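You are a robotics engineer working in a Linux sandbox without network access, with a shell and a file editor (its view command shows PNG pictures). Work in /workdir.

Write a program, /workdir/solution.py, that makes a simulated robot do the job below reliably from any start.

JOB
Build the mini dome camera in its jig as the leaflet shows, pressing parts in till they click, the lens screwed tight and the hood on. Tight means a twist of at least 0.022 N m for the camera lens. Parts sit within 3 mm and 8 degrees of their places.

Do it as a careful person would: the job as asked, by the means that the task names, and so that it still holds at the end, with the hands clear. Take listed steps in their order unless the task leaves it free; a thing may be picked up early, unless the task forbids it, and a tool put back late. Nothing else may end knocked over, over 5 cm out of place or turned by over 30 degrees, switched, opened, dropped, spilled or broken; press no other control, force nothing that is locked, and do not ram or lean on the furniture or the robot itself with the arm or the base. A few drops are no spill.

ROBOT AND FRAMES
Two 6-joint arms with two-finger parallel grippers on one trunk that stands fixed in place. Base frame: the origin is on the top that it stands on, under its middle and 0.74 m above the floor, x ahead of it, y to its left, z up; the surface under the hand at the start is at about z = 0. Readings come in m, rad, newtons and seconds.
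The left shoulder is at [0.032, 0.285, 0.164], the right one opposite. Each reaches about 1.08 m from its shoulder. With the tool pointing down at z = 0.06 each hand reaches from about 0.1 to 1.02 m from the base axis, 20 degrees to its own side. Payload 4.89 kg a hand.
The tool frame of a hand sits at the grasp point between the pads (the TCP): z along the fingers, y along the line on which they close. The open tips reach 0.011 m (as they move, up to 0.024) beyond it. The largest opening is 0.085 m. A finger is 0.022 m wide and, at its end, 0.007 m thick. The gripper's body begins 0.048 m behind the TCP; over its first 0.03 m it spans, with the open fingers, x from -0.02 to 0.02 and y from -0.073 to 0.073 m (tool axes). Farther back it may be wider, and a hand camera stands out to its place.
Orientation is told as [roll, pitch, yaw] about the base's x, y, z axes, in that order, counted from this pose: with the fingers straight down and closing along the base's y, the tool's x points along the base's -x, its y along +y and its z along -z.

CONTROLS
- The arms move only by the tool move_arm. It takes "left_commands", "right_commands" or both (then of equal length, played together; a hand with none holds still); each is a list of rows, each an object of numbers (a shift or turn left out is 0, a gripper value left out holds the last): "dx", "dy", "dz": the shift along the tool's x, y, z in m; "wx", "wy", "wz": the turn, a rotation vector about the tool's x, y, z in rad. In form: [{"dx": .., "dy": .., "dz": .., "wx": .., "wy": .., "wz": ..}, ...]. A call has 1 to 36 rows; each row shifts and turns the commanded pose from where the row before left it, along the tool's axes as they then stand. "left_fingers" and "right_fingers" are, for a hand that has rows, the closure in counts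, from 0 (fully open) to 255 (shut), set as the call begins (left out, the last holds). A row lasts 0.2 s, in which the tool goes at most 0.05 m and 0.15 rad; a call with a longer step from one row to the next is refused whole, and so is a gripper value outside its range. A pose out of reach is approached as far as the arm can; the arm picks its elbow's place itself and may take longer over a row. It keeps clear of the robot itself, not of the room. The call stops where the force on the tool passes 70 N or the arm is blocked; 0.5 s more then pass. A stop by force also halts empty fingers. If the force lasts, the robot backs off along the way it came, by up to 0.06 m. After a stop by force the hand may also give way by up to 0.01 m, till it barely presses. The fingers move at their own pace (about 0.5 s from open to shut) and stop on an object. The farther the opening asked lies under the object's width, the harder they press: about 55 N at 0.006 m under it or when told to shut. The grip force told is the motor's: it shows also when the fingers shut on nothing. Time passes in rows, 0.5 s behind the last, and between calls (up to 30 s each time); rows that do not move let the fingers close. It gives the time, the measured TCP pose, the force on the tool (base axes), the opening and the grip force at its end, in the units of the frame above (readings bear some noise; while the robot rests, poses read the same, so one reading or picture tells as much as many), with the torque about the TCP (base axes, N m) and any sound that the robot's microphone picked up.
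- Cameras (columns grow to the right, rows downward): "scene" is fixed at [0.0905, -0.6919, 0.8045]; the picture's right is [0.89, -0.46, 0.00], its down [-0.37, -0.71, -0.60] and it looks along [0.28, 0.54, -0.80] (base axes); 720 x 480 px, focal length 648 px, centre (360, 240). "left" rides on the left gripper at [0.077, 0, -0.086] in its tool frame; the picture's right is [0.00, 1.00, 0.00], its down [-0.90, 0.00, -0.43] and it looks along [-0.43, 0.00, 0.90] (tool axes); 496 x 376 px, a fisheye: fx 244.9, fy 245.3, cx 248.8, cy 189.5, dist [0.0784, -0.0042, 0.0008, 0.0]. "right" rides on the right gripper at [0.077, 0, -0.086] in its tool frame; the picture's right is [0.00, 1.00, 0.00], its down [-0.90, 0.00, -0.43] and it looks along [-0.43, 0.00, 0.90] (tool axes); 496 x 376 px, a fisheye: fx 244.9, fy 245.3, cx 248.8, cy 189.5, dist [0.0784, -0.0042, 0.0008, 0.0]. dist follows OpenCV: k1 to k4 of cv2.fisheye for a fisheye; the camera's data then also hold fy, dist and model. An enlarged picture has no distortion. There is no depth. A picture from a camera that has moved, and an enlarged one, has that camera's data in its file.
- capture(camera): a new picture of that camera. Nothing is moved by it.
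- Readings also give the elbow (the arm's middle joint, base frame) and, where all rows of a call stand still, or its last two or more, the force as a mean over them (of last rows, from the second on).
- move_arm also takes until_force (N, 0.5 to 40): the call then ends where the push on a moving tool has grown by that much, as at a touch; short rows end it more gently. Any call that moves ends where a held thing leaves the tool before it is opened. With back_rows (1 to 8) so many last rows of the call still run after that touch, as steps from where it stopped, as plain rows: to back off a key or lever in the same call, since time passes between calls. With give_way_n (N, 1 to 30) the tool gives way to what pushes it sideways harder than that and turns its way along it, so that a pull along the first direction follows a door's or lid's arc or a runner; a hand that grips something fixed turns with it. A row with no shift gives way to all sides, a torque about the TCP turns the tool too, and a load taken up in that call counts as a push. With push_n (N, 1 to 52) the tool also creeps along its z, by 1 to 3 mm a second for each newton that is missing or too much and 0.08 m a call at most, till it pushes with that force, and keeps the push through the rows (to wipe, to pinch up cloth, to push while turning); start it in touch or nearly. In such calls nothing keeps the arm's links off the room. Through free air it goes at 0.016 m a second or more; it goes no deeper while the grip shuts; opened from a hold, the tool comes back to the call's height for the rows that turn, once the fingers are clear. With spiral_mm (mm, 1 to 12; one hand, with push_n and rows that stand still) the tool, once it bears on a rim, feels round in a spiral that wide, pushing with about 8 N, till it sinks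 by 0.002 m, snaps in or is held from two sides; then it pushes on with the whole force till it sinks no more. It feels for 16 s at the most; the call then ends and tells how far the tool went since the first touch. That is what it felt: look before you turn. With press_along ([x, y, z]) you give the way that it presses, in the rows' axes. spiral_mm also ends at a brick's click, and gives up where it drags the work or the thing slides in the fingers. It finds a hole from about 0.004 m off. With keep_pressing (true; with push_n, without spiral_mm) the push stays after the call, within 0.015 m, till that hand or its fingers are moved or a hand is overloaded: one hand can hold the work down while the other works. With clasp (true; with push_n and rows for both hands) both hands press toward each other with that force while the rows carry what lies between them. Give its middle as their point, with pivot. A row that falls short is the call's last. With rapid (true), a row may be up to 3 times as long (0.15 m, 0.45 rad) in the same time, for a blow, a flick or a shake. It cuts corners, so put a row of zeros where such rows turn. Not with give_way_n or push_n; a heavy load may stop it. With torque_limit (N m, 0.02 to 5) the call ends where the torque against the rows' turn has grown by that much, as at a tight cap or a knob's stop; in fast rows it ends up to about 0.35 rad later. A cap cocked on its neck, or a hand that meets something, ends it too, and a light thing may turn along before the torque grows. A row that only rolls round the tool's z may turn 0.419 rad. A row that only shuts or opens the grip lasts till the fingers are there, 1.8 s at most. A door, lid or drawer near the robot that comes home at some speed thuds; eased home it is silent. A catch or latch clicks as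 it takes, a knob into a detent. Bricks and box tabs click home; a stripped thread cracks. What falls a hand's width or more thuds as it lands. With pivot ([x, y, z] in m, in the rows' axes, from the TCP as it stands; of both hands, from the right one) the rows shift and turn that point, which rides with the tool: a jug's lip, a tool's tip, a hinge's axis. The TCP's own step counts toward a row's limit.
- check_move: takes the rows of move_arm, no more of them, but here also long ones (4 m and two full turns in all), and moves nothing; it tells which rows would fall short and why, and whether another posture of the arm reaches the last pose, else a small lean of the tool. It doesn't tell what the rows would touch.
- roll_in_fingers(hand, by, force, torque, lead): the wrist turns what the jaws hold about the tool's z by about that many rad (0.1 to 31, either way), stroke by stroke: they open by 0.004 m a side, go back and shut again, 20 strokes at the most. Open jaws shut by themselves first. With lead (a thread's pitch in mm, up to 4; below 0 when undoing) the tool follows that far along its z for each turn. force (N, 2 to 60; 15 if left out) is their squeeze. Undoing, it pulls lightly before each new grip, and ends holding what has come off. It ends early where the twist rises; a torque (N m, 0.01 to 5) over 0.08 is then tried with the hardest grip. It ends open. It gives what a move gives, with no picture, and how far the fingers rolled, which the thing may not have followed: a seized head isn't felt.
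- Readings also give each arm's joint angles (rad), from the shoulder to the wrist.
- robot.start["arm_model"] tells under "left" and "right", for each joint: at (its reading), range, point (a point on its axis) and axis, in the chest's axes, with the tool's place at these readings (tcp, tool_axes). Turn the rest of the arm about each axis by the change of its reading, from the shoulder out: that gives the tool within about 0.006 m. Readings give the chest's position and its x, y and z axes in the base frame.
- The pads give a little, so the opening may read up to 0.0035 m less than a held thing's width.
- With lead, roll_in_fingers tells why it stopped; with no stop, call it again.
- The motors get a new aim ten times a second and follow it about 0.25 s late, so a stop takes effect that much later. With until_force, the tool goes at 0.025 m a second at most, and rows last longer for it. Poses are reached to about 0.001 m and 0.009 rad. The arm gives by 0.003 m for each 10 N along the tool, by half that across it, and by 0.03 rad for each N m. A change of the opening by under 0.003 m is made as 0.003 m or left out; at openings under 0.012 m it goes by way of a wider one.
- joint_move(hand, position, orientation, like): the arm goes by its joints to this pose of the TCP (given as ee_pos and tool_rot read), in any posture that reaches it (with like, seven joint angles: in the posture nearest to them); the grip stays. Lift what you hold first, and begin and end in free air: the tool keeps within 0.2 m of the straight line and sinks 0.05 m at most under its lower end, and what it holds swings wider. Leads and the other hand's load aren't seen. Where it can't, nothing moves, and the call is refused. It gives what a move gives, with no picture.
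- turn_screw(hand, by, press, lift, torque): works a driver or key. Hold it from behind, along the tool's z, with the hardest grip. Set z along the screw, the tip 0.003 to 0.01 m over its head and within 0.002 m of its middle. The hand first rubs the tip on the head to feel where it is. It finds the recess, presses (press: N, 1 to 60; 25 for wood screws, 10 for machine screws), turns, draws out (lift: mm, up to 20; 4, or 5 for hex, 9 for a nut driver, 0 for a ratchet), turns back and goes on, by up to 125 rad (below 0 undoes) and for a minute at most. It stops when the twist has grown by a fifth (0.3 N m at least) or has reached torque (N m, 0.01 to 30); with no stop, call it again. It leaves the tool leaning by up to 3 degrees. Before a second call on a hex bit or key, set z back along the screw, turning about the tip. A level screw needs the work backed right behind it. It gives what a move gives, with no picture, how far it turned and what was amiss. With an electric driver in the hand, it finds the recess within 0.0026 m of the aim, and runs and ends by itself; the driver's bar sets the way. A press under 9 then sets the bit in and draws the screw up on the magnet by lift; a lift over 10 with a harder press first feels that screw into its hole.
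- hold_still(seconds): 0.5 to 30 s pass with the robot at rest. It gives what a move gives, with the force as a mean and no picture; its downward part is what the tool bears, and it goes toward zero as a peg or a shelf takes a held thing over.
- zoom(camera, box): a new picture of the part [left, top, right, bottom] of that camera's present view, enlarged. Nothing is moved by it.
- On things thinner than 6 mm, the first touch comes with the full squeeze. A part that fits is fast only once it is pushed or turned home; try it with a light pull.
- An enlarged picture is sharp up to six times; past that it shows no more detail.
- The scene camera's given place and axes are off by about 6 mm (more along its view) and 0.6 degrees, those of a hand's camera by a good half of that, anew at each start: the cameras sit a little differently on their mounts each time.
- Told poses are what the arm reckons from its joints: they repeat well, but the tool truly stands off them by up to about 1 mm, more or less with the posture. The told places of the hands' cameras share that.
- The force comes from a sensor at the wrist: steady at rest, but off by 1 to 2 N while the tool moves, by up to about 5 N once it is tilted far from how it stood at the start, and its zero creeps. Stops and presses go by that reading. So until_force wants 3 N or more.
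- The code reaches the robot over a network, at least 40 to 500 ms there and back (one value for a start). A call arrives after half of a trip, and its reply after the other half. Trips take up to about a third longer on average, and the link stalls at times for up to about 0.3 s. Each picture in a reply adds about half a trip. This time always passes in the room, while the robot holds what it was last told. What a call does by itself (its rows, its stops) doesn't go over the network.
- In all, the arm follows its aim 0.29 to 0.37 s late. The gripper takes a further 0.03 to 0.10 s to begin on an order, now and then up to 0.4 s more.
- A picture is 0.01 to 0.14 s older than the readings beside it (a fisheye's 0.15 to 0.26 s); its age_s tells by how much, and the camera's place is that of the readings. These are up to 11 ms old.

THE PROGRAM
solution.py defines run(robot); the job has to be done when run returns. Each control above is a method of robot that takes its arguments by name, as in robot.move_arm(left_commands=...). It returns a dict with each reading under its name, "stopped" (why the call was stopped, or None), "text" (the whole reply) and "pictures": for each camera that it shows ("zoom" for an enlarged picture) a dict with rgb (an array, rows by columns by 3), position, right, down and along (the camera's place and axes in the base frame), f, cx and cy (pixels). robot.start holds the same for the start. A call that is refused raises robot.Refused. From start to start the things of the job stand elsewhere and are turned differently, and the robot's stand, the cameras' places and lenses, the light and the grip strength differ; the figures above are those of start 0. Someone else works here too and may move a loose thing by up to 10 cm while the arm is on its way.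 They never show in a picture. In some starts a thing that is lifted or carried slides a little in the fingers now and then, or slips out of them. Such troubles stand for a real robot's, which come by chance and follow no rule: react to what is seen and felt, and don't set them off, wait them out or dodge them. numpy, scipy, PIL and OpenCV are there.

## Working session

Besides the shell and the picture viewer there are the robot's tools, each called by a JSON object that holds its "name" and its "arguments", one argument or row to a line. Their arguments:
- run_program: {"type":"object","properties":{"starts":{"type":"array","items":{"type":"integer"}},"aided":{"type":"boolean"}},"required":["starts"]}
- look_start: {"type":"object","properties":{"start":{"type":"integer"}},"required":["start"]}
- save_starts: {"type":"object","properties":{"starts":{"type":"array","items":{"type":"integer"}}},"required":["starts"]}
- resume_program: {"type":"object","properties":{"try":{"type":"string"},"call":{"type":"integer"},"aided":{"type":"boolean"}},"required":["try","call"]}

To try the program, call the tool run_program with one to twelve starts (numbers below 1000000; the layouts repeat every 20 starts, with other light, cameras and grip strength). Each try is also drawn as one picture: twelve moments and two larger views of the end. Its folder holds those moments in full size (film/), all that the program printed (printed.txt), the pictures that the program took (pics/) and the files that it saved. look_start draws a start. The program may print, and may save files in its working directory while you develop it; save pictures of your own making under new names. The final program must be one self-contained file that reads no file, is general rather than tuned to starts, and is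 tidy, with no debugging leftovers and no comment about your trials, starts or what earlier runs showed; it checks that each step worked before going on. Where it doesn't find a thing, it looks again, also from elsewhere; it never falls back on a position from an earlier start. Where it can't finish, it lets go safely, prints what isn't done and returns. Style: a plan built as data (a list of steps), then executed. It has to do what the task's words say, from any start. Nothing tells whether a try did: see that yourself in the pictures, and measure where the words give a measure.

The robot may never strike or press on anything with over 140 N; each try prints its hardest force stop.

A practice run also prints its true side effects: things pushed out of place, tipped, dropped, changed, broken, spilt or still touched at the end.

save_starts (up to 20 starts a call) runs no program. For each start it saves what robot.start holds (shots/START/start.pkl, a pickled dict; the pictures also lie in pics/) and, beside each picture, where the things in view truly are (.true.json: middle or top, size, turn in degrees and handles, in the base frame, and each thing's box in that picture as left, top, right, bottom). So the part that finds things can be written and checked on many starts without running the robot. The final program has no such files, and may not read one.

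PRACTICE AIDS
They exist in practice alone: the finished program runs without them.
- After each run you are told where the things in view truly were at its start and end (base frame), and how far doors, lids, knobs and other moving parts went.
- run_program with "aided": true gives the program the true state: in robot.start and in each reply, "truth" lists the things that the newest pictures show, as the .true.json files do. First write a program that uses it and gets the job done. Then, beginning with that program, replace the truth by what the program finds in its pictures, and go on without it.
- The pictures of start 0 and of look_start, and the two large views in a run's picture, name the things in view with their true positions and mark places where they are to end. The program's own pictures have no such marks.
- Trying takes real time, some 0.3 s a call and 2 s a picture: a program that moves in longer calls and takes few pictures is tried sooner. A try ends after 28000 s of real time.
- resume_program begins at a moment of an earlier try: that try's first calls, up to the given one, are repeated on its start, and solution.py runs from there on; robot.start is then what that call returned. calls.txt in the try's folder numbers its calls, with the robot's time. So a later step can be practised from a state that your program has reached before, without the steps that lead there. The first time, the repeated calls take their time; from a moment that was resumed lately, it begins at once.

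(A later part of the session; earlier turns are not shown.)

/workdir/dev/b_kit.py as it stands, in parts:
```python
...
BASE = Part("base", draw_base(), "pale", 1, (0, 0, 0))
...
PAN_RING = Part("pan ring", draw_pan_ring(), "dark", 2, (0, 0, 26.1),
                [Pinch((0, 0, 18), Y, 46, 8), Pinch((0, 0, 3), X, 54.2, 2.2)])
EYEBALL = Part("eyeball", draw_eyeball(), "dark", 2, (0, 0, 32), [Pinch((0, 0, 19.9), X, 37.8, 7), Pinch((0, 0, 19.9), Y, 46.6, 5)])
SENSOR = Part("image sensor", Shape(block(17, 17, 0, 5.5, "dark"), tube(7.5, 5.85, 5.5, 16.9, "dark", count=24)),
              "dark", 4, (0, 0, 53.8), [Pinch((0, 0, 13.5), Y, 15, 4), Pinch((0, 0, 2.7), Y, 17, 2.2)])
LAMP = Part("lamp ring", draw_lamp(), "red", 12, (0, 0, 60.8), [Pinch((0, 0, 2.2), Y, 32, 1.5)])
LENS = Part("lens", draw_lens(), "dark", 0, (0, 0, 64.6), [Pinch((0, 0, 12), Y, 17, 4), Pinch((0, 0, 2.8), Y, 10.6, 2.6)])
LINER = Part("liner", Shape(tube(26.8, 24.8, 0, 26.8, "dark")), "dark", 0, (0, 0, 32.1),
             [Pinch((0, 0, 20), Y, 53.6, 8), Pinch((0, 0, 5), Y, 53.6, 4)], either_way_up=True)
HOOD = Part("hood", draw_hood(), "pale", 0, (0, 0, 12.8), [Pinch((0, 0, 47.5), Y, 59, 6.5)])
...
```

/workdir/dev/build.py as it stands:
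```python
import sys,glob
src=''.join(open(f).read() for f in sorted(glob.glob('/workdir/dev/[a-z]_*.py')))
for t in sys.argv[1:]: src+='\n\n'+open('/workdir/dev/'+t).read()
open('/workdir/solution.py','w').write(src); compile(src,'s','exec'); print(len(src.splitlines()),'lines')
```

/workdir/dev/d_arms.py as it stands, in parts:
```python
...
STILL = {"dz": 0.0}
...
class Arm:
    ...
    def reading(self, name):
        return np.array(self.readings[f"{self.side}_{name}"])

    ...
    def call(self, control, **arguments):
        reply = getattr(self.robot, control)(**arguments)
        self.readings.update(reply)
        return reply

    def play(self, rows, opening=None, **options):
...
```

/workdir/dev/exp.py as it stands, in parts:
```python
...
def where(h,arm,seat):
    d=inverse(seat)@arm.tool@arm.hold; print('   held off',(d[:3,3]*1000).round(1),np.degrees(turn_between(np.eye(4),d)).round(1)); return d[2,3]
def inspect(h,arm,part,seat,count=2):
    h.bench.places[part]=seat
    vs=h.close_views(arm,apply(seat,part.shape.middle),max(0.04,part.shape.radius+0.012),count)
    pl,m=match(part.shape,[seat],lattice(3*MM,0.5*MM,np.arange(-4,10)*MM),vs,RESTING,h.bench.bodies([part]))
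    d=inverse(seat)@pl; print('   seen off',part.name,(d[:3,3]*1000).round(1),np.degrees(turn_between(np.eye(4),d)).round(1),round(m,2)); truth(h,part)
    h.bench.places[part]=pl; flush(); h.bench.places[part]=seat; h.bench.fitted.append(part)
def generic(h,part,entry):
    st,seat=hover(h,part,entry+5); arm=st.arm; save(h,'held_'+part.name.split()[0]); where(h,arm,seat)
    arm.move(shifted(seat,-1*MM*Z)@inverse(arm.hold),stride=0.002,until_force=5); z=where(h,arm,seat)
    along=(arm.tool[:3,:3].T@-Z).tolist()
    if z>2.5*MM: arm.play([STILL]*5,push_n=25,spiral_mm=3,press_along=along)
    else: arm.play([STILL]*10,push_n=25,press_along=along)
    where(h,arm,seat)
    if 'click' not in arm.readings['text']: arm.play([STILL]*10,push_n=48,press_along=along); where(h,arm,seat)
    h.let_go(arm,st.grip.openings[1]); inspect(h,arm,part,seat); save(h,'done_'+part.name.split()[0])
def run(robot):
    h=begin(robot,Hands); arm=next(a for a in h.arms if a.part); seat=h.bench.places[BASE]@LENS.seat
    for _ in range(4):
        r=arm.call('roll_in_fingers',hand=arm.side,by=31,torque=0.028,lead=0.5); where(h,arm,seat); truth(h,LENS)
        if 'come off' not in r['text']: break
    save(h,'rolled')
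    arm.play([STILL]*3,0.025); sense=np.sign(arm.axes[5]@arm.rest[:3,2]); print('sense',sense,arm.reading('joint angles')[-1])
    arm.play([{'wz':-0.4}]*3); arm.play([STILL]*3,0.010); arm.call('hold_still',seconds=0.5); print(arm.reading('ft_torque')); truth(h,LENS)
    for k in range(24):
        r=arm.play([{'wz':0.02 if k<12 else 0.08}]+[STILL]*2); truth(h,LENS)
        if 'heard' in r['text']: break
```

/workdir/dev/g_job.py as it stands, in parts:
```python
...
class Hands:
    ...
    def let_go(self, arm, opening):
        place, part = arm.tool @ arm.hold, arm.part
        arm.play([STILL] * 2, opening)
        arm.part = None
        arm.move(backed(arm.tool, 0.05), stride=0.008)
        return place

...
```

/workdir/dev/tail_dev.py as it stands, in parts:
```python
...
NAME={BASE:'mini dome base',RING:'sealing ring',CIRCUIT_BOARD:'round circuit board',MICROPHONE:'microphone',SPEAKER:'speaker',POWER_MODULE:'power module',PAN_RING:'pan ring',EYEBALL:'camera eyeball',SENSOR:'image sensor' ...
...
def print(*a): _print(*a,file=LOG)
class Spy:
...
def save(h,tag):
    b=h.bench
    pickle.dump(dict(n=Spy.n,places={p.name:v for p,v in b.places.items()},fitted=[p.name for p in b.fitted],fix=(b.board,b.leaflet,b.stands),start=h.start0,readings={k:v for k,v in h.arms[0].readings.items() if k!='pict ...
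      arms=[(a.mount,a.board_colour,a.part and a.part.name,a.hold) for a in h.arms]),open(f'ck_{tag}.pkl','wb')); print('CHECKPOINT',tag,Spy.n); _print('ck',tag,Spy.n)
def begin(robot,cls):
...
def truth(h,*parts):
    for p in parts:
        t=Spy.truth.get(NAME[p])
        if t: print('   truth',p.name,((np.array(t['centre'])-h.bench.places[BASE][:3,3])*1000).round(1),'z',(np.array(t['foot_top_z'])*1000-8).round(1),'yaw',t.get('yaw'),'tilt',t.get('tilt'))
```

```bash
cd /workdir/runs/013_start5; cut -c1-330 log.txt
```

```text
  #330 813s roll r 0 {'by': 31, 'torque': 0.028, 'lead': 0.5} p[295.3, -70.2, 107.6] F[0.0, -0.8, -0.3] Tz0.01 w16.8 g44 || fingers rolled: 3.875 | strokes: 3 | stopped: it has come off its thread and is still held
   held off [ 1.3 -0.4  2.9] [ -0.   -0.5 152.2]
   truth lens [ 1.   0.1 76. ] z [67. 84.] yaw -118.0 tilt 1
  #331 830s roll r 0 {'by': 31, 'torque': 0.028, 'lead': 0.5} p[295.2, -70.0, 107.3] F[-0.8, -0.5, -0.1] Tz0.01 w16.8 g43 || fingers rolled: 4.712 | strokes: 3 | stopped: it has come off its thread and is still held
   held off [ 0.4 -0.7  2.6] [-0.3 -1.3 62.8]
   truth lens [ 1.   0.1 75. ] z [67. 83.] yaw -27.0 tilt 1
  #332 845s roll r 0 {'by': 31, 'torque': 0.028, 'lead': 0.5} p[295.6, -69.6, 106.9] F[0.5, -0.5, -0.2] Tz0.01 w16.8 g44 || fingers rolled: 3.142 | strokes: 2 | stopped: it has come off its thread and is still held
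   held off [ 0.9 -0.3  2.2] [-0.4 -1.3 63. ]
   truth lens [ 1.   0.1 75. ] z [67. 83.] yaw 153.0 tilt 1
  #333 888s roll r 0 {'by': 31, 'torque': 0.028, 'lead': 0.5} p[295.5, -69.8, 106.3] F[-0.4, -0.7, 0.4] Tz0.0 w25.2 g0 || fingers rolled: 6.702 | strokes: 5 | stopped: the twist at the wrist rose to the torque asked for
   held off [1.6 0.3 1.6] [  -0.    -0.6 -166.6]
   truth lens [ 1.   0.1 74. ] z [66. 82.] yaw 104.0 tilt 0
CHECKPOINT rolled 333
  #334 889s move r 3 {'fingers': 180} p[295.5, -69.8, 106.3] F[-0.7, -0.6, 0.0] Tz0.0 w25.2 g0 
sense 1.0 0.429
  #335 891s move r 3 {} p[295.5, -69.9, 106.2] F[0.0, -0.1, 0.3] Tz-0.01 w25.2 g0 
  #336 892s move r 3 {'fingers': 225} p[295.5, -69.9, 106.2] F[0.0, -0.4, 0.4] Tz-0.01 w16.8 g27 
  #337 894s hold r 0 {'seconds': 0.5} p[295.5, -69.9, 106.2] F[-0.1, -0.6, 0.3] Tz-0.02 w16.8 g26 
[ 0.11 -0.03 -0.02]
   truth lens [ 1.   0.1 74. ] z [66. 82.] yaw 104.0 tilt 0
  #338 895s move r 3 {} p[295.5, -69.9, 106.2] F[-0.2, -0.5, 0.4] Tz-0.04 w16.8 g27 
   truth lens [ 1.   0.1 74. ] z [66. 82.] yaw 103.0 tilt 0
  #339 896s move r 3 {} p[295.5, -69.9, 106.2] F[-0.2, -0.7, 0.2] Tz-0.02 w16.8 g27 
   truth lens [ 1.   0.1 74. ] z [66. 82.] yaw 102.0 tilt 0
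  #340 898s move r 3 {} p[295.5, -69.9, 106.2] F[-0.5, -0.3, 0.2] Tz-0.01 w16.8 g26 
   truth lens [ 1.   0.1 74. ] z [66. 82.] yaw 101.0 tilt 0
  #341 899s move r 3 {} p[295.5, -69.9, 106.2] F[-0.1, -0.1, 0.1] Tz-0.01 w16.8 g27 
   truth lens [ 1.   0.1 74. ] z [66. 82.] yaw 100.0 tilt 0
  #342 900s move r 3 {} p[295.5, -69.9, 106.2] F[0.2, -0.3, 0.4] Tz0.04 w16.8 g26 
   truth lens [ 1.   0.1 74. ] z [66. 82.] yaw 98.0 tilt 0
  #343 902s move r 3 {} p[295.5, -69.9, 106.2] F[-0.5, -0.4, -0.1] Tz0.04 w16.8 g26 
   truth lens [ 1.   0.1 74. ] z [66. 82.] yaw 97.0 tilt 0
  #344 903s move r 3 {} p[295.5, -69.9, 106.2] F[-0.5, -0.6, -0.3] Tz0.04 w16.8 g26 
   truth lens [ 1.   0.1 74. ] z [66. 82.] yaw 97.0 tilt 0
  #345 904s move r 3 {} p[295.5, -69.9, 106.2] F[-0.8, -0.8, -0.1] Tz0.08 w16.8 g27 
   truth lens [ 1.   0.1 74. ] z [66. 82.] yaw 95.0 tilt 0
  #346 906s move r 3 {} p[295.5, -69.9, 106.2] F[-0.6, -0.9, 0.1] Tz0.06 w16.8 g26 
   truth lens [ 1.   0.1 74. ] z [66. 82.] yaw 94.0 tilt 0
  #347 907s move r 3 {} p[295.5, -69.9, 106.2] F[0.1, -0.8, -0.2] Tz0.07 w16.8 g27 
   truth lens [ 1.   0.1 74. ] z [66. 82.] yaw 93.0 tilt 0
  #348 908s move r 3 {} p[295.5, -69.9, 106.2] F[-0.2, -0.9, -0.1] Tz0.06 w16.8 g27 
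   truth lens [ 1.   0.1 74. ] z [66. 82.] yaw 92.0 tilt 0
  #349 910s move r 3 {} p[295.5, -69.9, 106.2] F[0.5, -0.7, 0.1] Tz0.07 w16.8 g27 
   truth lens [ 1.   0.1 74. ] z [66. 82.] yaw 91.0 tilt 0
  #350 911s move r 3 {} p[295.4, -69.7, 106.2] F[-0.5, 0.3, -0.2] Tz0.05 w16.8 g26 
   truth lens [ 1.   1.1 74. ] z [66. 82.] yaw 86.0 tilt 0
  #351 912s move r 3 {} p[295.4, -69.7, 106.2] F[-0.2, -0.7, 0.2] Tz0.08 w16.8 g27 
   truth lens [ 1.   1.1 74. ] z [66. 82.] yaw 83.0 tilt 0
  #352 914s move r 3 {} p[295.4, -69.6, 106.2] F[-0.3, -1.0, 0.4] Tz0.07 w16.8 g27 
   truth lens [ 1.   1.1 74. ] z [66. 82.] yaw 79.0 tilt 0
  #353 915s move r 3 {} p[295.3, -69.6, 106.2] F[-0.1, -0.9, 0.0] Tz0.06 w16.8 g26 
   truth lens [ 1.   1.1 74. ] z [66. 82.] yaw 76.0 tilt 0
  #354 916s move r 3 {} p[295.3, -69.6, 106.2] F[-0.1, -0.7, 0.0] Tz0.08 w16.8 g26 
   truth lens [ 1.   1.1 74. ] z [66. 82.] yaw 73.0 tilt 0
  #355 918s move r 3 {} p[295.3, -69.6, 106.2] F[-0.4, -0.9, 0.3] Tz0.06 w16.8 g26 
   truth lens [ 1.   1.1 74. ] z [66. 82.] yaw 69.0 tilt 0
  #356 919s move r 3 {} p[295.3, -69.6, 106.2] F[0.2, -1.0, 0.1] Tz0.06 w16.8 g27 
   truth lens [ 1.   1.1 74. ] z [66. 82.] yaw 66.0 tilt 0
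  #357 921s move r 3 {} p[295.3, -69.5, 106.2] F[-0.4, -0.5, -0.1] Tz0.05 w16.8 g27 
   truth lens [ 1.   1.1 74. ] z [66. 82.] yaw 63.0 tilt 0
  #358 922s move r 3 {} p[295.3, -69.5, 106.2] F[-0.2, -0.4, 0.1] Tz0.06 w16.8 g26 
   truth lens [ 1.   1.1 74. ] z [66. 82.] yaw 59.0 tilt 0
  #359 923s move r 3 {} p[295.3, -69.6, 106.2] F[-0.6, -1.3, 0.2] Tz0.08 w16.8 g27 
   truth lens [ 1.   1.1 74. ] z [66. 82.] yaw 55.0 tilt 0
  #360 925s move r 3 {} p[295.3, -69.5, 106.2] F[0.0, -1.3, 0.2] Tz0.07 w16.8 g27 
   truth lens [ 1.   1.1 74. ] z [66. 82.] yaw 51.0 tilt 0
  #361 926s move r 3 {} p[295.3, -69.5, 106.2] F[-0.2, -1.0, -0.5] Tz0.07 w16.8 g27 
   truth lens [ 1.   1.1 74. ] z [66. 82.] yaw 48.0 tilt 0
```

```bash
cd /workdir/dev
python3 - <<'E'
s=open('exp.py').read()
s=s[:s.index('def run(robot)')]+'''def yaws(): print('   yaws',[Spy.truth[NAME[p]].get('yaw') for p in(BASE,PAN_RING,EYEBALL,SENSOR,LENS)])
def tz(arm,n=5):
    v=[]
    for _ in range(n): arm.call('hold_still',seconds=0.5); v.append(arm.reading('ft_torque')[2])
    print('   TZ',np.round(np.mean(v),3),v); return np.mean(v)
def run(robot):
    h=begin(robot,Hands); arm=next(a for a in h.arms if a.part); seat=h.bench.places[BASE]@LENS.seat
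    for _ in range(8):
        r=arm.call('roll_in_fingers',hand=arm.side,by=31,torque=0.028,lead=0.5); where(h,arm,seat); yaws()
        if 'come off' not in r['text']: break
    save(h,'rolled')
    z0=tz(arm,8); arm.play([STILL]*3,0.010); tz(arm); yaws()
    for k in range(12):
        r=arm.play([{'wz':0.015}]+[STILL]*2); t=tz(arm); yaws()
        if t-z0>0.04: break
    h.let_go(arm,0.026); inspect(h,arm,LENS,seat,1); yaws(); save(h,'done_lens')
    generic(h,LINER,25); generic(h,HOOD,48)
'''
s=s.replace("if 'click' not in arm.readings['text']","if 'snap' not in arm.readings['text']").replace("push_n=25","push_n=15").replace("push_n=48","push_n=35")
open('exp.py','w').write(s)
E
python3 build.py tail_dev.py exp.py
```

```text
1462 lines
```

{"name": "resume_program", "arguments": {
  "try": "012_start5",
  "call": 329,
  "aided": true
}}

```text
start 5: the program ran to its end; ended at 1086 s after 125 calls; force stops 0; side effects: none; picture: runs/014_start5/film.png
truly, at the start (base frame, m): sealing ring middle [0.42, 0.215, 0.018], turned -90.0 degrees; infrared lamp ring middle [0.4, -0.25, 0.021], turned -90.0 degrees; dome liner middle [0.326, -0.35, 0.022], turned -78.0 degrees; round circuit board middle [0.42, 0.08, 0.025], turned -70.0 degrees; power module middle [0.52, 0.259, 0.003], turned -166.0 degrees; speaker middle [0.291, 0.076, 0.015], turned 6.0 degrees; microphone middle [0.313, 0.243, 0.012], turned -172.0 degrees; pan ring middle [0.305, -0.195, 0.024], turned -75.0 degrees; camera eyeball middle [0.484, -0.314, 0.022], turned 70.0 degrees; image sensor middle [0.49, -0.258, 0.017], turned -53.0 degrees; camera lens middle [0.493, 0.003, 0.016], turned 93.0 degrees; mini dome hood middle [0.446, -0.091, 0.047], turned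 66.0 degrees; dome leaflet middle [0.629, -0.04, 0.133], turned -91.0 degrees; dome kit board middle [0.355, -0.07, 0.011], turned -90.0 degrees; mini dome base middle [0.302, -0.07, 0.024], turned -90.0 degrees; teal t-shirt middle [0.371, 0.614, 0.046], its own corners (two of the hem, then the upper outer ends) [[0.414, 0.712, 0.002], [0.395, 0.68, 0.001], [0.331, 0.71, 0.031], [0.346, 0.71, 0.004]], the middle of its top edge [0.35, 0.555, 0.079], 12% lying open
truly, at the end (base frame, m): sealing ring middle [0.295, -0.069, 0.02], turned -176.0 degrees; infrared lamp ring middle [0.295, -0.068, 0.072], turned -67.0 degrees; dome liner middle [0.295, -0.069, 0.054], turned -44.0 degrees; round circuit board middle [0.295, -0.069, 0.029], turned -95.0 degrees; power module middle [0.292, -0.103, 0.032], turned 85.0 degrees; speaker middle [0.298, -0.036, 0.03], turned -39.0 degrees; microphone middle [0.32, -0.048, 0.031], turned -170.0 degrees; pan ring middle [0.295, -0.069, 0.05], turned -96.0 degrees; camera eyeball middle [0.295, -0.069, 0.055], turned 84.0 degrees; image sensor middle [0.295, -0.069, 0.072], turned -96.0 degrees; camera lens middle [0.295, -0.069, 0.082], turned 99.0 degrees; mini dome hood middle [0.295, -0.069, 0.06], turned 93.0 degrees; mini dome base middle [0.302, -0.07, 0.024], turned -95.0 degrees; dome kit board middle [0.355, -0.07, 0.011], turned -90.0 degrees; dome leaflet middle [0.629, -0.04, 0.133], turned -91.0 degrees
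ck rolled 333
ck done_lens 399
ck held_liner 418
ck done_liner 427
ck held_hood 445
ck done_hood 454
```

```bash
cd /workdir/runs/014_start5; grep -E "TZ|yaws|\|\||push_n|^hold|held off|seen off|truth|CHECK|fingers': 2|fingers': 9|fingers': 1" log.txt | cut -c1-260
```

```text
  #330 813s roll r 0 {'by': 31, 'torque': 0.028, 'lead': 0.5} p[295.0, -70.4, 107.5] F[-0.9, -1.0, -0.5] Tz0.02 w16.8 g44 || fingers rolled: 3.875 | strokes: 3 | stopped: it has come off its thread and is still held
   held off [ 1.1 -0.5  2.8] [-1.000e-01 -8.000e-01  1.521e+02]
   yaws [-90.0, -90.0, 90.0, -88.0, -117.0]
  #331 829s roll r 0 {'by': 31, 'torque': 0.028, 'lead': 0.5} p[295.2, -70.2, 107.1] F[0.2, -1.4, 0.0] Tz0.02 w16.8 g44 || fingers rolled: 3.683 | strokes: 3 | stopped: it has come off its thread and is still held
   held off [ 1.2 -0.6  2.4] [ -0.2  -1.3 120.4]
   yaws [-90.0, -90.0, 90.0, -87.0, 31.0]
  #332 844s roll r 0 {'by': 31, 'torque': 0.028, 'lead': 0.5} p[295.2, -70.3, 107.0] F[0.0, -0.8, -0.1] Tz0.04 w16.8 g44 || fingers rolled: 2.723 | strokes: 2 | stopped: it has come off its thread and is still held
   held off [ 1.3 -0.4  2.3] [-1.000e-01 -1.200e+00  1.429e+02]
   yaws [-90.0, -90.0, 90.0, -88.0, -126.0]
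  #333 889s roll r 0 {'by': 31, 'torque': 0.028, 'lead': 0.5} p[294.9, -70.1, 106.1] F[-0.6, -0.8, -0.3] Tz-0.01 w25.7 g0 || fingers rolled: 8.552 | strokes: 5 | stopped: the twist at the wrist rose to the torque asked for
   held off [0.5 0.9 1.4] [   0.4   -0.6 -106.2]
   yaws [-93.0, -94.0, 86.0, -91.0, 104.0]
CHECKPOINT rolled 333
   TZ -0.006 [np.float64(-0.01), np.float64(-0.01), np.float64(-0.01), np.float64(-0.01), np.float64(0.0), np.float64(-0.01), np.float64(0.0), np.float64(0.0)]
  #342 899s move r 3 {'fingers': 225} p[295.0, -70.1, 106.3] F[0.0, -1.0, 0.3] Tz-0.01 w16.8 g27 
   TZ -0.008 [np.float64(0.0), np.float64(-0.01), np.float64(-0.01), np.float64(-0.01), np.float64(-0.01)]
   yaws [-93.0, -94.0, 86.0, -92.0, 104.0]
   TZ -0.01 [np.float64(-0.01), np.float64(-0.01), np.float64(-0.01), np.float64(-0.01), np.float64(-0.01)]
   yaws [-93.0, -94.0, 86.0, -93.0, 103.0]
   TZ -0.008 [np.float64(-0.01), np.float64(-0.01), np.float64(-0.01), np.float64(0.0), np.float64(-0.01)]
   yaws [-93.0, -94.0, 86.0, -93.0, 102.0]
   TZ -0.012 [np.float64(-0.01), np.float64(-0.01), np.float64(-0.01), np.float64(-0.02), np.float64(-0.01)]
   yaws [-93.0, -94.0, 86.0, -94.0, 101.0]
   TZ -0.022 [np.float64(-0.02), np.float64(-0.03), np.float64(-0.02), np.float64(-0.02), np.float64(-0.02)]
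   yaws [-93.0, -94.0, 86.0, -95.0, 101.0]
   TZ -0.01 [np.float64(-0.01), np.float64(-0.01), np.float64(-0.01), np.float64(-0.01), np.float64(-0.01)]
   yaws [-93.0, -94.0, 86.0, -96.0, 100.0]
   TZ 0.014 [np.float64(0.02), np.float64(0.02), np.float64(0.01), np.float64(0.01), np.float64(0.01)]
   yaws [-93.0, -94.0, 86.0, -96.0, 99.0]
   TZ 0.01 [np.float64(0.02), np.float64(0.01), np.float64(0.01), np.float64(0.0), np.float64(0.01)]
   yaws [-94.0, -94.0, 86.0, -96.0, 98.0]
   TZ 0.04 [np.float64(0.06), np.float64(0.04), np.float64(0.04), np.float64(0.03), np.float64(0.03)]
   yaws [-94.0, -94.0, 86.0, -97.0, 98.0]
  #396 959s move r 2 {'fingers': 177} p[295.1, -70.1, 106.2] F[0.0, -1.2, -0.3] Tz0.0 w25.7 g0 
   seen off lens [0.3 0.4 0.7] [-0.4  4.4 -0.5] 0.61
   truth lens [ 1.   0.1 74. ] z [66. 82.] yaw 98.0 tilt 0
   yaws [-94.0, -94.0, 86.0, -97.0, 98.0]
CHECKPOINT done_lens 399
  #411 990s move r 3 {'fingers': 115} p[325.8, -350.2, 40.6] F[-0.8, -0.8, 0.6] Tz0.02 w53.5 g26 
hold liner [ 0.1 -0.2 -0.1 -0.4  0.6 -0. ] 0.77
CHECKPOINT held_liner 418
   held off [-0.5 -0.3 30. ] [0.1 0.4 0.1]
   held off [ 0.1 -0.1  0.2] [ 0.2 -0.2 -0. ]
  #420 1009s move r 10 {'push_n': 15} p[294.9, -70.1, 72.5] F[-3.6, -3.2, 14.8] Tz0.02 w53.5 g27 
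   held off [ 0.3 -0.1 -0.1] [ 0.1 -0.2  0.1]
  #421 1011s move r 10 {'push_n': 35} p[296.2, -68.9, 59.0] F[-5.4, -1.4, 33.9] Tz0.0 w53.5 g27 
   held off [  2.3  -0.4 -13.6] [-0.3 -0.6  0.1]
   seen off liner [ 0.3 -0.2  0.1] [ 0.   0.5 -3.4] 0.71
   truth liner [ 1.   0.1 46. ] z [32. 59.] yaw -36.0 tilt 0
CHECKPOINT done_liner 427
  #438 1050s move r 3 {'fingers': 99} p[446.5, -91.0, 68.8] F[0.1, -0.9, 0.1] Tz-0.02 w59.5 g34 
hold hood [ 0.3 -0.2  0.3  0.  -0.3  0. ] 0.73
CHECKPOINT held_hood 445
   held off [-0.1 -0.6 53. ] [-0.2 -0.1 -0. ]
  #446 1067s move r 30 {'until_force': 5} p[294.8, -70.3, 89.2] F[-0.9, -0.5, -0.9] Tz-0.01 w59.5 g34 || stopped in row 27 (right hand): touch
   held off [-0.9 -0.   7.3] [-0.2 -0.1 -0. ]
  #447 1073s move r 5 {'push_n': 15, 'spiral_mm': 3} p[295.5, -68.5, 83.1] F[-0.7, -1.8, 2.5] Tz-0.02 w59.3 g35 || the right tool went since the first touch: [0.0006, 0.0017, -0.0056] | stopped in row 5 (right hand): it sank and bears again, or is held from tw
   held off [0.4 1.4 1.2] [0.  0.1 0.6]
  #448 1076s move r 10 {'push_n': 35} p[296.7, -68.3, 77.1] F[-4.9, -8.7, 33.2] Tz-0.03 w59.3 g34 || heard: snap
   held off [ 1.7  0.3 -4.8] [-0.6 -0.   0.6]
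   seen off hood [0.5 0.8 0.3] [ 0.2  0.1 -1.6] 0.79
   truth hood [ 0.   1.1 52. ] z [13. 91.] yaw 93.0 tilt 0
CHECKPOINT done_hood 454
```

```bash
cd /workdir/dev
python3 - <<'E'
s=open('exp.py').read()
s=s[:s.index('def run(robot)')]+'''def run(robot):
    h=begin(robot,Hands); arm=next(a for a in h.arms if a.part); seat=h.bench.places[BASE]@LENS.seat
    total=0
    def back():
        arm.play([STILL]*2,0.025); a=arm.reading('joint angles')[-1]+2.8; n=int(a/0.4)+1; arm.play([{'wz':-a/n}]*n+[STILL]); arm.play([STILL]*3,0.010)
    for stroke in range(3):
        back()
        for _ in range(2):
            j=arm.reading('joint angles')[-1]; r=arm.play([{'wz':0.1}]*27,push_n=8,torque_limit=0.03); total+=arm.reading('joint angles')[-1]-j; print('total',total,r.keys() if stroke==0 else ''); yaws()
    back(); save(h,'nearly')
    arm.play([STILL]*6,push_n=8,keep_pressing=True); z0=arm.reading('ft_torque')[2]
    for k in range(70):
        j=arm.reading('joint angles')[-1]; r=arm.play([{'wz':0.06}]+[STILL]*3,push_n=8,keep_pressing=True); total+=arm.reading('joint angles')[-1]-j
        t=arm.reading('ft_torque')[2]; print('   T',round(total,2),t,arm.reading('contact_force'),[Spy.truth[NAME[p]].get('yaw') for p in(BASE,PAN_RING,SENSOR,LENS)])
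        if Spy.truth[NAME[PAN_RING]]['yaw']<-99 or 'heard' in r['text']: break
'''
open('exp.py','w').write(s)
E
python3 build.py tail_dev.py exp.py
```

```text
1465 lines
```

{"name": "resume_program", "arguments": {
  "try": "012_start5",
  "call": 329,
  "aided": true
}}

```text
start 5: the program crashed; ended at 848 s after 19 calls; force stops 0; side effects: md lamps is still touched; md lens is still touched; picture: runs/015_start5/film.png
truly, at the start (base frame, m): sealing ring middle [0.42, 0.215, 0.018], turned -90.0 degrees; infrared lamp ring middle [0.4, -0.25, 0.021], turned -90.0 degrees; dome liner middle [0.326, -0.35, 0.022], turned -78.0 degrees; round circuit board middle [0.42, 0.08, 0.025], turned -70.0 degrees; power module middle [0.52, 0.259, 0.003], turned -166.0 degrees; speaker middle [0.291, 0.076, 0.015], turned 6.0 degrees; microphone middle [0.313, 0.243, 0.012], turned -172.0 degrees; pan ring middle [0.305, -0.195, 0.024], turned -75.0 degrees; camera eyeball middle [0.484, -0.314, 0.022], turned 70.0 degrees; image sensor middle [0.49, -0.258, 0.017], turned -53.0 degrees; camera lens middle [0.493, 0.003, 0.016], turned 93.0 degrees; mini dome hood middle [0.446, -0.091, 0.047], turned 66.0 degrees; dome leaflet middle [0.629, -0.04, 0.133], turned -91.0 degrees; dome kit board middle [0.355, -0.07, 0.011], turned -90.0 degrees; mini dome base middle [0.302, -0.07, 0.024], turned -90.0 degrees; teal t-shirt middle [0.371, 0.614, 0.046], its own corners (two of the hem, then the upper outer ends) [[0.414, 0.712, 0.002], [0.395, 0.68, 0.001], [0.331, 0.71, 0.031], [0.346, 0.71, 0.004]], the middle of its top edge [0.35, 0.555, 0.079], 12% lying open
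truly, at the end (base frame, m): sealing ring middle [0.296, -0.07, 0.02], turned -171.0 degrees; infrared lamp ring middle [0.295, -0.071, 0.072], turned -57.0 degrees; dome liner middle [0.326, -0.35, 0.022], turned -78.0 degrees; round circuit board middle [0.295, -0.07, 0.029], turned -89.0 degrees; power module middle [0.296, -0.104, 0.032], turned 91.0 degrees; speaker middle [0.295, -0.037, 0.03], turned -33.0 degrees; microphone middle [0.318, -0.047, 0.031], turned -165.0 degrees; pan ring middle [0.295, -0.07, 0.05], turned -90.0 degrees; camera eyeball middle [0.295, -0.07, 0.055], turned 90.0 degrees; image sensor middle [0.295, -0.07, 0.072], turned -89.0 degrees; camera lens middle [0.295, -0.07, 0.083], turned -55.0 degrees; mini dome hood middle [0.446, -0.091, 0.047], turned 66.0 degrees; mini dome base middle [0.302, -0.07, 0.024], turned -89.0 degrees; dome kit board middle [0.355, -0.07, 0.011], turned -90.0 degrees; dome leaflet middle [0.629, -0.04, 0.133], turned -91.0 degrees
ck nearly 347
Traceback (most recent call last):
  File "solution.py", line 1461, in run
    arm.play([STILL]*6,push_n=8,keep_pressing=True); z0=arm.reading('ft_torque')[2]
    ~~~~~~~~^^^^^^^^^^^^^^^^^^^^^^^^^^^^^^^^^^^^^^^
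  File "solution.py", line 739, in play
    reply = self.call("move_arm", **{f"{self.side}_commands": rows[first:first + 36]}, **options)
  File "solution.py", line 731, in call
    reply = getattr(self.robot, control)(**arguments)
  File "solution.py", line 1371, in f
    o={a:(np.round(b,3).tolist() if not isinstance(b,str) else b) for a,b in k.items() if 'commands' not in a}
          ~~~~~~~~^^^^^
numpy._core._exceptions._UFuncOutputCastingError: Cannot cast ufunc 'multiply' output from dtype('float64') to dtype('bool') with casting rule 'same_kind'
```

```bash
cd /workdir/runs/015_start5; grep -E "yaws|\|\||^total|CHECK|^   T |l 27|r 27" log.txt | cut -c1-330
```

```text
  #330 798s move r 2 {'fingers': 180} p[294.2, -70.4, 107.4] F[0.4, -0.6, -0.1] Tz0.01 w25.7 g0 || heard: snap
  #333 810s move r 27 {'push_n': 8, 'torque_limit': 0.03} p[295.6, -69.5, 105.4] F[4.1, 1.2, 8.6] Tz0.02 w16.8 g28 
total 2.698 dict_keys(['stopped', 'text', 'clock', 'left_ee_pos', 'left_tool_rot', 'left_contact_force', 'left_ft_torque', 'left_grip_width', 'left_gripper_force', 'left_joint angles', 'left_elbow', 'right_ee_pos', 'right_tool_rot', 'right_contact_force', 'right_ft_torque', 'right_grip_width', 'right_gripper_force', 'right_joint
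   yaws [-89.0, -90.0, 90.0, -89.0, -49.0]
  #334 817s move r 27 {'push_n': 8, 'torque_limit': 0.03} p[294.5, -70.7, 105.1] F[-1.2, -2.5, 8.1] Tz0.0 w16.8 g27 
total 5.402 dict_keys(['stopped', 'text', 'clock', 'left_ee_pos', 'left_tool_rot', 'left_contact_force', 'left_ft_torque', 'left_grip_width', 'left_gripper_force', 'left_joint angles', 'left_elbow', 'right_ee_pos', 'right_tool_rot', 'right_contact_force', 'right_ft_torque', 'right_grip_width', 'right_gripper_force', 'right_joint
   yaws [-89.0, -90.0, 90.0, -89.0, 156.0]
  #338 826s move r 27 {'push_n': 8, 'torque_limit': 0.03} p[294.5, -69.9, 102.5] F[-0.3, -0.9, 0.9] Tz-0.02 w16.8 g28 || stopped in row 5 (right hand): the torque grew by the amount asked; the commanded pose is now the measured one
total 5.835 
   yaws [-89.0, -90.0, 90.0, -89.0, 131.0]
  #339 827s move r 27 {'push_n': 8, 'torque_limit': 0.03} p[294.6, -69.7, 102.5] F[-0.7, -0.5, 1.2] Tz0.02 w16.8 g29 || stopped in row 4 (right hand): the torque grew by the amount asked; the commanded pose is now the measured one
total 5.968999999999999 
   yaws [-89.0, -90.0, 90.0, -89.0, 124.0]
  #343 834s move r 27 {'push_n': 8, 'torque_limit': 0.03} p[294.7, -69.8, 102.4] F[-0.4, -1.3, 0.9] Tz0.02 w16.8 g27 || stopped in row 6 (right hand): the torque grew by the amount asked; the commanded pose is now the measured one
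total 6.396999999999999 
   yaws [-89.0, -89.0, 90.0, -89.0, 100.0]
  #344 840s move r 27 {'push_n': 8, 'torque_limit': 0.03} p[295.1, -69.7, 102.0] F[-0.3, 0.0, 7.8] Tz-0.01 w16.8 g27 
total 9.079999999999998 
   yaws [-89.0, -90.0, 90.0, -89.0, -55.0]
CHECKPOINT nearly 347
```

```bash
cd /workdir/runs/015_start5; grep -E "^  #" log.txt | cut -c1-150; grep -o "right_joint angles.*" log.txt | head -1 | cut -c1-300; grep -E "#32[0-9] " ../012_start5/log.txt | cut -c1-170; cd /workdir/dev; sed -i 's/if not isinstance(b,str) else b/if not isinstance(b,(str,bool)) else b/' tail_dev.py
python3 - <<'E'
s=open('exp.py').read()
s=s[:s.index('def run(robot)')]+'''def run(robot):
    h=begin(robot,Hands); arm=next(a for a in h.arms if a.part); seat=h.bench.places[BASE]@LENS.seat
    for k in range(14):
        r=arm.play([{'dz':0.003 if k<2 else 0.0007}]+[STILL]*3); where(h,arm,seat)
        if arm.reading('contact_force')[2]>4: break
    print('LIFT')
    for k in range(3): arm.play([{'dz':-0.001}]+[STILL]*3)
    print('DOWN')
    for k in range(3): arm.play([{'dz':0.001}]+[STILL]*3)
    print('TURN')
    for k in range(4): arm.play([{'wz':0.15}]*2+[STILL]*3)
    print('LIFT')
    for k in range(3): arm.play([{'dz':-0.001}]+[STILL]*3)
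    for k in range(2): arm.play([{'dz':0.001}]+[STILL]*3)
    print('OPEN'); arm.play([STILL]*3,0.025); arm.play([STILL]*3,0.010)
    print('PRESS'); arm.play([STILL]*8,push_n=22); truth(h,LENS,SENSOR,EYEBALL)
'''
open('exp.py','w').write(s)
E
echo /workdir/runs/012_start5/ck_held_lens.pkl > resume.txt; python3 build.py tail_dev.py exp.py
```

```text
  #330 798s move r 2 {'fingers': 180} p[294.2, -70.4, 107.4] F[0.4, -0.6, -0.1] Tz0.01 w25.7 g0 || heard: snap
  #331 800s move r 10 {} p[294.3, -70.0, 105.6] F[0.0, -0.7, -0.4] Tz0.0 w25.7 g0 
  #332 802s move r 3 {'fingers': 225} p[294.4, -70.2, 105.7] F[0.0, -0.9, -0.1] Tz0.0 w16.8 g27 
  #333 810s move r 27 {'push_n': 8, 'torque_limit': 0.03} p[295.6, -69.5, 105.4] F[4.1, 1.2, 8.6] Tz0.02 w16.8 g28 
  #334 817s move r 27 {'push_n': 8, 'torque_limit': 0.03} p[294.5, -70.7, 105.1] F[-1.2, -2.5, 8.1] Tz0.0 w16.8 g27 
  #335 818s move r 2 {'fingers': 180} p[294.5, -70.7, 105.2] F[-0.2, -0.7, 0.2] Tz0.0 w25.7 g0 
  #336 822s move r 15 {} p[294.7, -70.5, 102.4] F[-0.4, -0.8, -0.2] Tz-0.01 w25.7 g0 
  #337 824s move r 3 {'fingers': 225} p[294.6, -70.2, 102.6] F[-1.1, -0.6, -0.1] Tz-0.02 w16.8 g28 
  #338 826s move r 27 {'push_n': 8, 'torque_limit': 0.03} p[294.5, -69.9, 102.5] F[-0.3, -0.9, 0.9] Tz-0.02 w16.8 g28 || stopped in row 5 (right hand)
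  #339 827s move r 27 {'push_n': 8, 'torque_limit': 0.03} p[294.6, -69.7, 102.5] F[-0.7, -0.5, 1.2] Tz0.02 w16.8 g29 || stopped in row 4 (right hand):
  #340 828s move r 2 {'fingers': 180} p[294.6, -69.7, 102.5] F[-0.4, -0.6, -0.3] Tz0.01 w25.2 g0 
  #341 830s move r 3 {} p[294.6, -69.7, 102.4] F[-0.7, -0.5, -0.2] Tz-0.01 w25.2 g0 
  #342 831s move r 3 {'fingers': 225} p[294.7, -69.9, 102.5] F[-0.4, -0.7, 0.3] Tz-0.02 w16.8 g27 
  #343 834s move r 27 {'push_n': 8, 'torque_limit': 0.03} p[294.7, -69.8, 102.4] F[-0.4, -1.3, 0.9] Tz0.02 w16.8 g27 || stopped in row 6 (right hand):
  #344 840s move r 27 {'push_n': 8, 'torque_limit': 0.03} p[295.1, -69.7, 102.0] F[-0.3, 0.0, 7.8] Tz-0.01 w16.8 g27 
  #345 842s move r 2 {'fingers': 180} p[295.1, -69.7, 102.1] F[-0.2, -0.7, 0.0] Tz0.0 w25.7 g0 
  #346 844s move r 9 {} p[294.8, -69.6, 99.1] F[-0.6, -1.1, -0.3] Tz0.0 w25.7 g0 
  #347 846s move r 3 {'fingers': 225} p[295.0, -69.9, 99.3] F[-0.2, -1.6, 0.1] Tz0.02 w16.8 g28 
right_joint angles', 'right_elbow', "right joints allow a turn about the tool's z of", 'chest position', 'chest axes', 'truth', 'pictures'])
  #320 781s move r 6 {'until_force': 6} p[492.2, 3.6, 40.2] F[-0.1, -0.4, 0.6] Tz0.0 w24.5 g0 
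  #321 782s move r 3 {'fingers': 225} p[492.2, 3.6, 40.1] F[-0.5, -0.5, 0.5] Tz0.0 w16.8 g28 
  #322 784s move r 8 {} p[492.5, 3.4, 80.6] F[-0.1, -0.8, -0.1] Tz-0.01 w16.8 g28 
  #323 788s move r 12 {} p[294.0, -70.9, 115.7] F[-1.0, -1.1, 0.0] Tz0.0 w16.8 g28 
  #324 look right
  #325 789s move r 3 {} p[293.9, -69.7, 116.5] F[-0.2, -0.6, -0.3] Tz0.0 w16.8 g28 
  #326 790s move r 3 {} p[294.5, -70.3, 116.3] F[-0.1, -0.8, 0.0] Tz0.0 w16.8 g28 
  #327 792s move r 3 {} p[293.6, -70.5, 116.8] F[0.0, -1.2, -0.5] Tz-0.01 w16.8 g28 
  #328 794s move r 9 {'until_force': 4} p[294.0, -70.2, 107.7] F[-0.2, -0.4, 0.6] Tz0.02 w16.8 g27 || heard: pop | stopped in row 8 (right hand): touch
  #329 796s move r 5 {'push_n': 5} p[294.1, -70.2, 107.6] F[-0.9, -1.1, 5.7] Tz0.02 w16.8 g27 
1466 lines
```

{"name": "resume_program", "arguments": {
  "try": "012_start5",
  "call": 327,
  "aided": true
}}

```text
start 5: the program ran to its end; ended at 837 s after 28 calls; force stops 0; side effects: md lens is still touched; picture: runs/016_start5/film.png
truly, at the start (base frame, m): sealing ring middle [0.42, 0.215, 0.018], turned -90.0 degrees; infrared lamp ring middle [0.4, -0.25, 0.021], turned -90.0 degrees; dome liner middle [0.326, -0.35, 0.022], turned -78.0 degrees; round circuit board middle [0.42, 0.08, 0.025], turned -70.0 degrees; power module middle [0.52, 0.259, 0.003], turned -166.0 degrees; speaker middle [0.291, 0.076, 0.015], turned 6.0 degrees; microphone middle [0.313, 0.243, 0.012], turned -172.0 degrees; pan ring middle [0.305, -0.195, 0.024], turned -75.0 degrees; camera eyeball middle [0.484, -0.314, 0.022], turned 70.0 degrees; image sensor middle [0.49, -0.258, 0.017], turned -53.0 degrees; camera lens middle [0.493, 0.003, 0.016], turned 93.0 degrees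; mini dome hood middle [0.446, -0.091, 0.047], turned 66.0 degrees; dome leaflet middle [0.629, -0.04, 0.133], turned -91.0 degrees; dome kit board middle [0.355, -0.07, 0.011], turned -90.0 degrees; mini dome base middle [0.302, -0.07, 0.024], turned -90.0 degrees; teal t-shirt middle [0.371, 0.614, 0.046], its own corners (two of the hem, then the upper outer ends) [[0.414, 0.712, 0.002], [0.395, 0.68, 0.001], [0.331, 0.71, 0.031], [0.346, 0.71, 0.004]], the middle of its top edge [0.35, 0.555, 0.079], 12% lying open
truly, at the end (base frame, m): sealing ring middle [0.296, -0.07, 0.019], turned -171.0 degrees; infrared lamp ring middle [0.296, -0.07, 0.072], turned -60.0 degrees; dome liner middle [0.326, -0.35, 0.022], turned -78.0 degrees; round circuit board middle [0.296, -0.07, 0.029], turned -89.0 degrees; power module middle [0.296, -0.104, 0.032], turned 91.0 degrees; speaker middle [0.295, -0.037, 0.03], turned -33.0 degrees; microphone middle [0.319, -0.047, 0.031], turned -165.0 degrees; pan ring middle [0.296, -0.07, 0.05], turned -90.0 degrees; camera eyeball middle [0.296, -0.07, 0.055], turned 90.0 degrees; image sensor middle [0.296, -0.07, 0.071], turned -90.0 degrees; camera lens middle [0.296, -0.07, 0.083], turned 37.0 degrees; mini dome hood middle [0.446, -0.091, 0.047], turned 66.0 degrees; mini dome base middle [0.303, -0.07, 0.023], turned -89.0 degrees; dome kit board middle [0.355, -0.07, 0.011], turned -90.0 degrees; dome leaflet middle [0.629, -0.04, 0.133], turned -91.0 degrees
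```

```bash
cd /workdir/runs/016_start5; grep -v "held off" log.txt | cut -c1-150
```

```text
  #328 793s move r 4 {} p[293.7, -70.7, 113.7] F[-0.6, -0.8, -0.1] Tz0.0 w16.8 g27 
  #329 795s move r 4 {} p[293.9, -70.5, 110.8] F[-0.1, -0.6, 0.2] Tz-0.01 w16.8 g28 
  #330 796s move r 4 {} p[293.9, -70.6, 110.9] F[-0.2, -0.4, 0.2] Tz-0.01 w16.8 g28 
  #331 798s move r 4 {} p[294.1, -70.3, 109.8] F[0.1, 0.1, -0.1] Tz0.0 w16.8 g28 
  #332 800s move r 4 {} p[294.0, -70.6, 108.6] F[-0.2, -0.2, -0.2] Tz0.01 w16.8 g27 
  #333 801s move r 4 {} p[294.0, -70.6, 108.6] F[0.3, -0.5, 0.1] Tz0.02 w16.8 g27 
  #334 803s move r 4 {} p[294.3, -70.2, 108.0] F[0.4, 0.2, 0.5] Tz0.01 w16.8 g28 
  #335 804s move r 4 {} p[294.3, -70.2, 107.7] F[-0.5, -0.5, 2.4] Tz0.01 w16.8 g27 || heard: pop
  #336 806s move r 4 {} p[294.3, -70.2, 107.7] F[-0.6, -0.8, 2.7] Tz0.02 w16.8 g27 
  #337 808s move r 4 {} p[294.4, -70.2, 107.7] F[-0.7, -0.9, 6.2] Tz0.02 w16.8 g27 
LIFT
  #338 809s move r 4 {} p[294.4, -70.2, 107.7] F[-0.5, -0.7, 3.3] Tz0.01 w16.8 g27 
  #339 811s move r 4 {} p[294.3, -70.2, 107.7] F[-0.2, -0.2, 0.4] Tz0.01 w16.8 g27 
  #340 812s move r 4 {} p[294.2, -70.5, 108.9] F[-0.4, -0.8, 0.6] Tz0.01 w16.8 g28 
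DOWN
  #341 814s move r 4 {} p[294.4, -70.4, 108.8] F[-0.1, -1.0, 2.4] Tz0.01 w16.8 g28 
  #342 815s move r 4 {} p[294.2, -70.8, 108.7] F[-0.4, -1.2, 4.7] Tz0.01 w16.8 g28 
  #343 817s move r 4 {} p[294.7, -70.4, 108.6] F[-0.8, -1.6, 7.7] Tz0.01 w16.8 g27 
TURN
  #344 818s move r 5 {} p[294.4, -70.4, 108.5] F[-0.2, -0.6, 7.7] Tz0.01 w16.8 g28 
  #345 820s move r 5 {} p[294.2, -70.4, 108.5] F[-0.6, 0.2, 6.9] Tz0.03 w16.8 g27 
  #346 822s move r 5 {} p[294.2, -70.4, 108.5] F[-0.6, 0.3, 7.4] Tz0.0 w16.8 g27 
  #347 824s move r 5 {} p[294.5, -70.2, 108.5] F[0.0, 0.0, 7.0] Tz0.02 w16.8 g27 
LIFT
  #348 825s move r 4 {} p[294.5, -70.2, 108.6] F[0.2, -0.2, 4.6] Tz0.01 w16.8 g27 
  #349 827s move r 4 {} p[294.4, -70.3, 108.7] F[0.9, 0.7, 2.1] Tz0.01 w16.8 g27 
  #350 828s move r 4 {} p[293.9, -70.7, 108.9] F[0.7, 0.9, 0.6] Tz0.02 w16.8 g27 
  #351 830s move r 4 {} p[294.0, -70.5, 108.7] F[0.3, 0.0, 2.5] Tz0.01 w16.8 g27 
  #352 832s move r 4 {} p[294.2, -70.5, 108.5] F[-0.2, -1.0, 5.6] Tz0.02 w16.8 g28 
OPEN
  #353 834s move r 3 {'fingers': 180} p[294.2, -70.5, 108.7] F[-0.2, -0.6, -0.4] Tz0.02 w25.7 g0 
  #354 835s move r 3 {'fingers': 225} p[294.2, -70.5, 108.9] F[-0.3, -1.2, 0.4] Tz0.03 w16.8 g27 
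PRESS
  #355 838s move r 8 {'push_n': 22} p[294.9, -69.8, 104.4] F[-4.3, -2.5, 22.5] Tz-0.02 w16.8 g28 
   truth lens [ 1.   0.1 75. ] z [67. 83.] yaw 37.0 tilt 0
   truth image sensor [ 1.   0.1 63. ] z [55. 72.] yaw -90.0 tilt 0
   truth eyeball [ 1.   0.1 46. ] z [32. 61.] yaw 90.0 tilt 0
```

```bash
cd /workdir/dev
python3 - <<'E'
s=open('exp.py').read()
s=s[:s.index('def run(robot)')]+'''def zs(arm): print('   Z',{p.name[:5]:(round(Spy.truth[NAME[p]]['foot_top_z'][0]*1000-8),round(Spy.truth[NAME[p]]['centre'][2]*1000-8),Spy.truth[NAME[p]].get('tilt')) for p in(BASE,PAN_RING,EYEBALL,SENSOR,LAMP,LENS)})
def run(robot):
    h=begin(robot,Hands); arm=next(a for a in h.arms if a.part); seat=h.bench.places[BASE]@LENS.seat
    def down(): arm.play([{'dz':0.001}]*14+[STILL]*2,until_force=3); zs(arm)
    def test(tag):
        print('LIFT',tag)
        for k in range(3): arm.play([{'dz':-0.001}]*2+[STILL]*3); zs(arm)
        down()
    down(); test('after touch')
    print('OPEN'); arm.play([STILL]*3,0.025); zs(arm); arm.play([STILL]*3,0.010); test('after regrip')
    print('TURN'); arm.play([{'dz':0.001}]); 
    for k in range(3): arm.play([{'wz':0.1}]*7+[STILL]*2)
    test('after turn')
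    print('OPEN'); arm.play([STILL]*3,0.025); zs(arm)
'''
open('exp.py','w').write(s)
E
python3 build.py tail_dev.py exp.py
```

```text
1464 lines
```

{"name": "resume_program", "arguments": {
  "try": "012_start5",
  "call": 327,
  "aided": true
}}

```text
start 5: the program ran to its end; ended at 830 s after 20 calls; force stops 0; side effects: none; picture: runs/017_start5/film.png
truly, at the start (base frame, m): sealing ring middle [0.42, 0.215, 0.018], turned -90.0 degrees; infrared lamp ring middle [0.4, -0.25, 0.021], turned -90.0 degrees; dome liner middle [0.326, -0.35, 0.022], turned -78.0 degrees; round circuit board middle [0.42, 0.08, 0.025], turned -70.0 degrees; power module middle [0.52, 0.259, 0.003], turned -166.0 degrees; speaker middle [0.291, 0.076, 0.015], turned 6.0 degrees; microphone middle [0.313, 0.243, 0.012], turned -172.0 degrees; pan ring middle [0.305, -0.195, 0.024], turned -75.0 degrees; camera eyeball middle [0.484, -0.314, 0.022], turned 70.0 degrees; image sensor middle [0.49, -0.258, 0.017], turned -53.0 degrees; camera lens middle [0.493, 0.003, 0.016], turned 93.0 degrees; mini dome hood middle [0.446, -0.091, 0.047], turned 66.0 degrees; dome leaflet middle [0.629, -0.04, 0.133], turned -91.0 degrees; dome kit board middle [0.355, -0.07, 0.011], turned -90.0 degrees; mini dome base middle [0.302, -0.07, 0.024], turned -90.0 degrees; teal t-shirt middle [0.371, 0.614, 0.046], its own corners (two of the hem, then the upper outer ends) [[0.414, 0.712, 0.002], [0.395, 0.68, 0.001], [0.331, 0.71, 0.031], [0.346, 0.71, 0.004]], the middle of its top edge [0.35, 0.555, 0.079], 12% lying open
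truly, at the end (base frame, m): sealing ring middle [0.295, -0.071, 0.02], turned -170.0 degrees; infrared lamp ring middle [0.295, -0.071, 0.073], turned -63.0 degrees; dome liner middle [0.326, -0.35, 0.022], turned -78.0 degrees; round circuit board middle [0.295, -0.07, 0.029], turned -89.0 degrees; power module middle [0.296, -0.104, 0.032], turned 92.0 degrees; speaker middle [0.294, -0.038, 0.03], turned -32.0 degrees; microphone middle [0.318, -0.047, 0.031], turned -164.0 degrees; pan ring middle [0.295, -0.07, 0.05], turned -89.0 degrees; camera eyeball middle [0.295, -0.07, 0.055], turned 91.0 degrees; image sensor middle [0.295, -0.07, 0.073], turned -90.0 degrees; camera lens middle [0.295, -0.07, 0.085], turned -14.0 degrees; mini dome hood middle [0.446, -0.091, 0.047], turned 66.0 degrees; mini dome base middle [0.302, -0.07, 0.024], turned -89.0 degrees; dome kit board middle [0.355, -0.07, 0.011], turned -90.0 degrees; dome leaflet middle [0.629, -0.04, 0.133], turned -91.0 degrees
```

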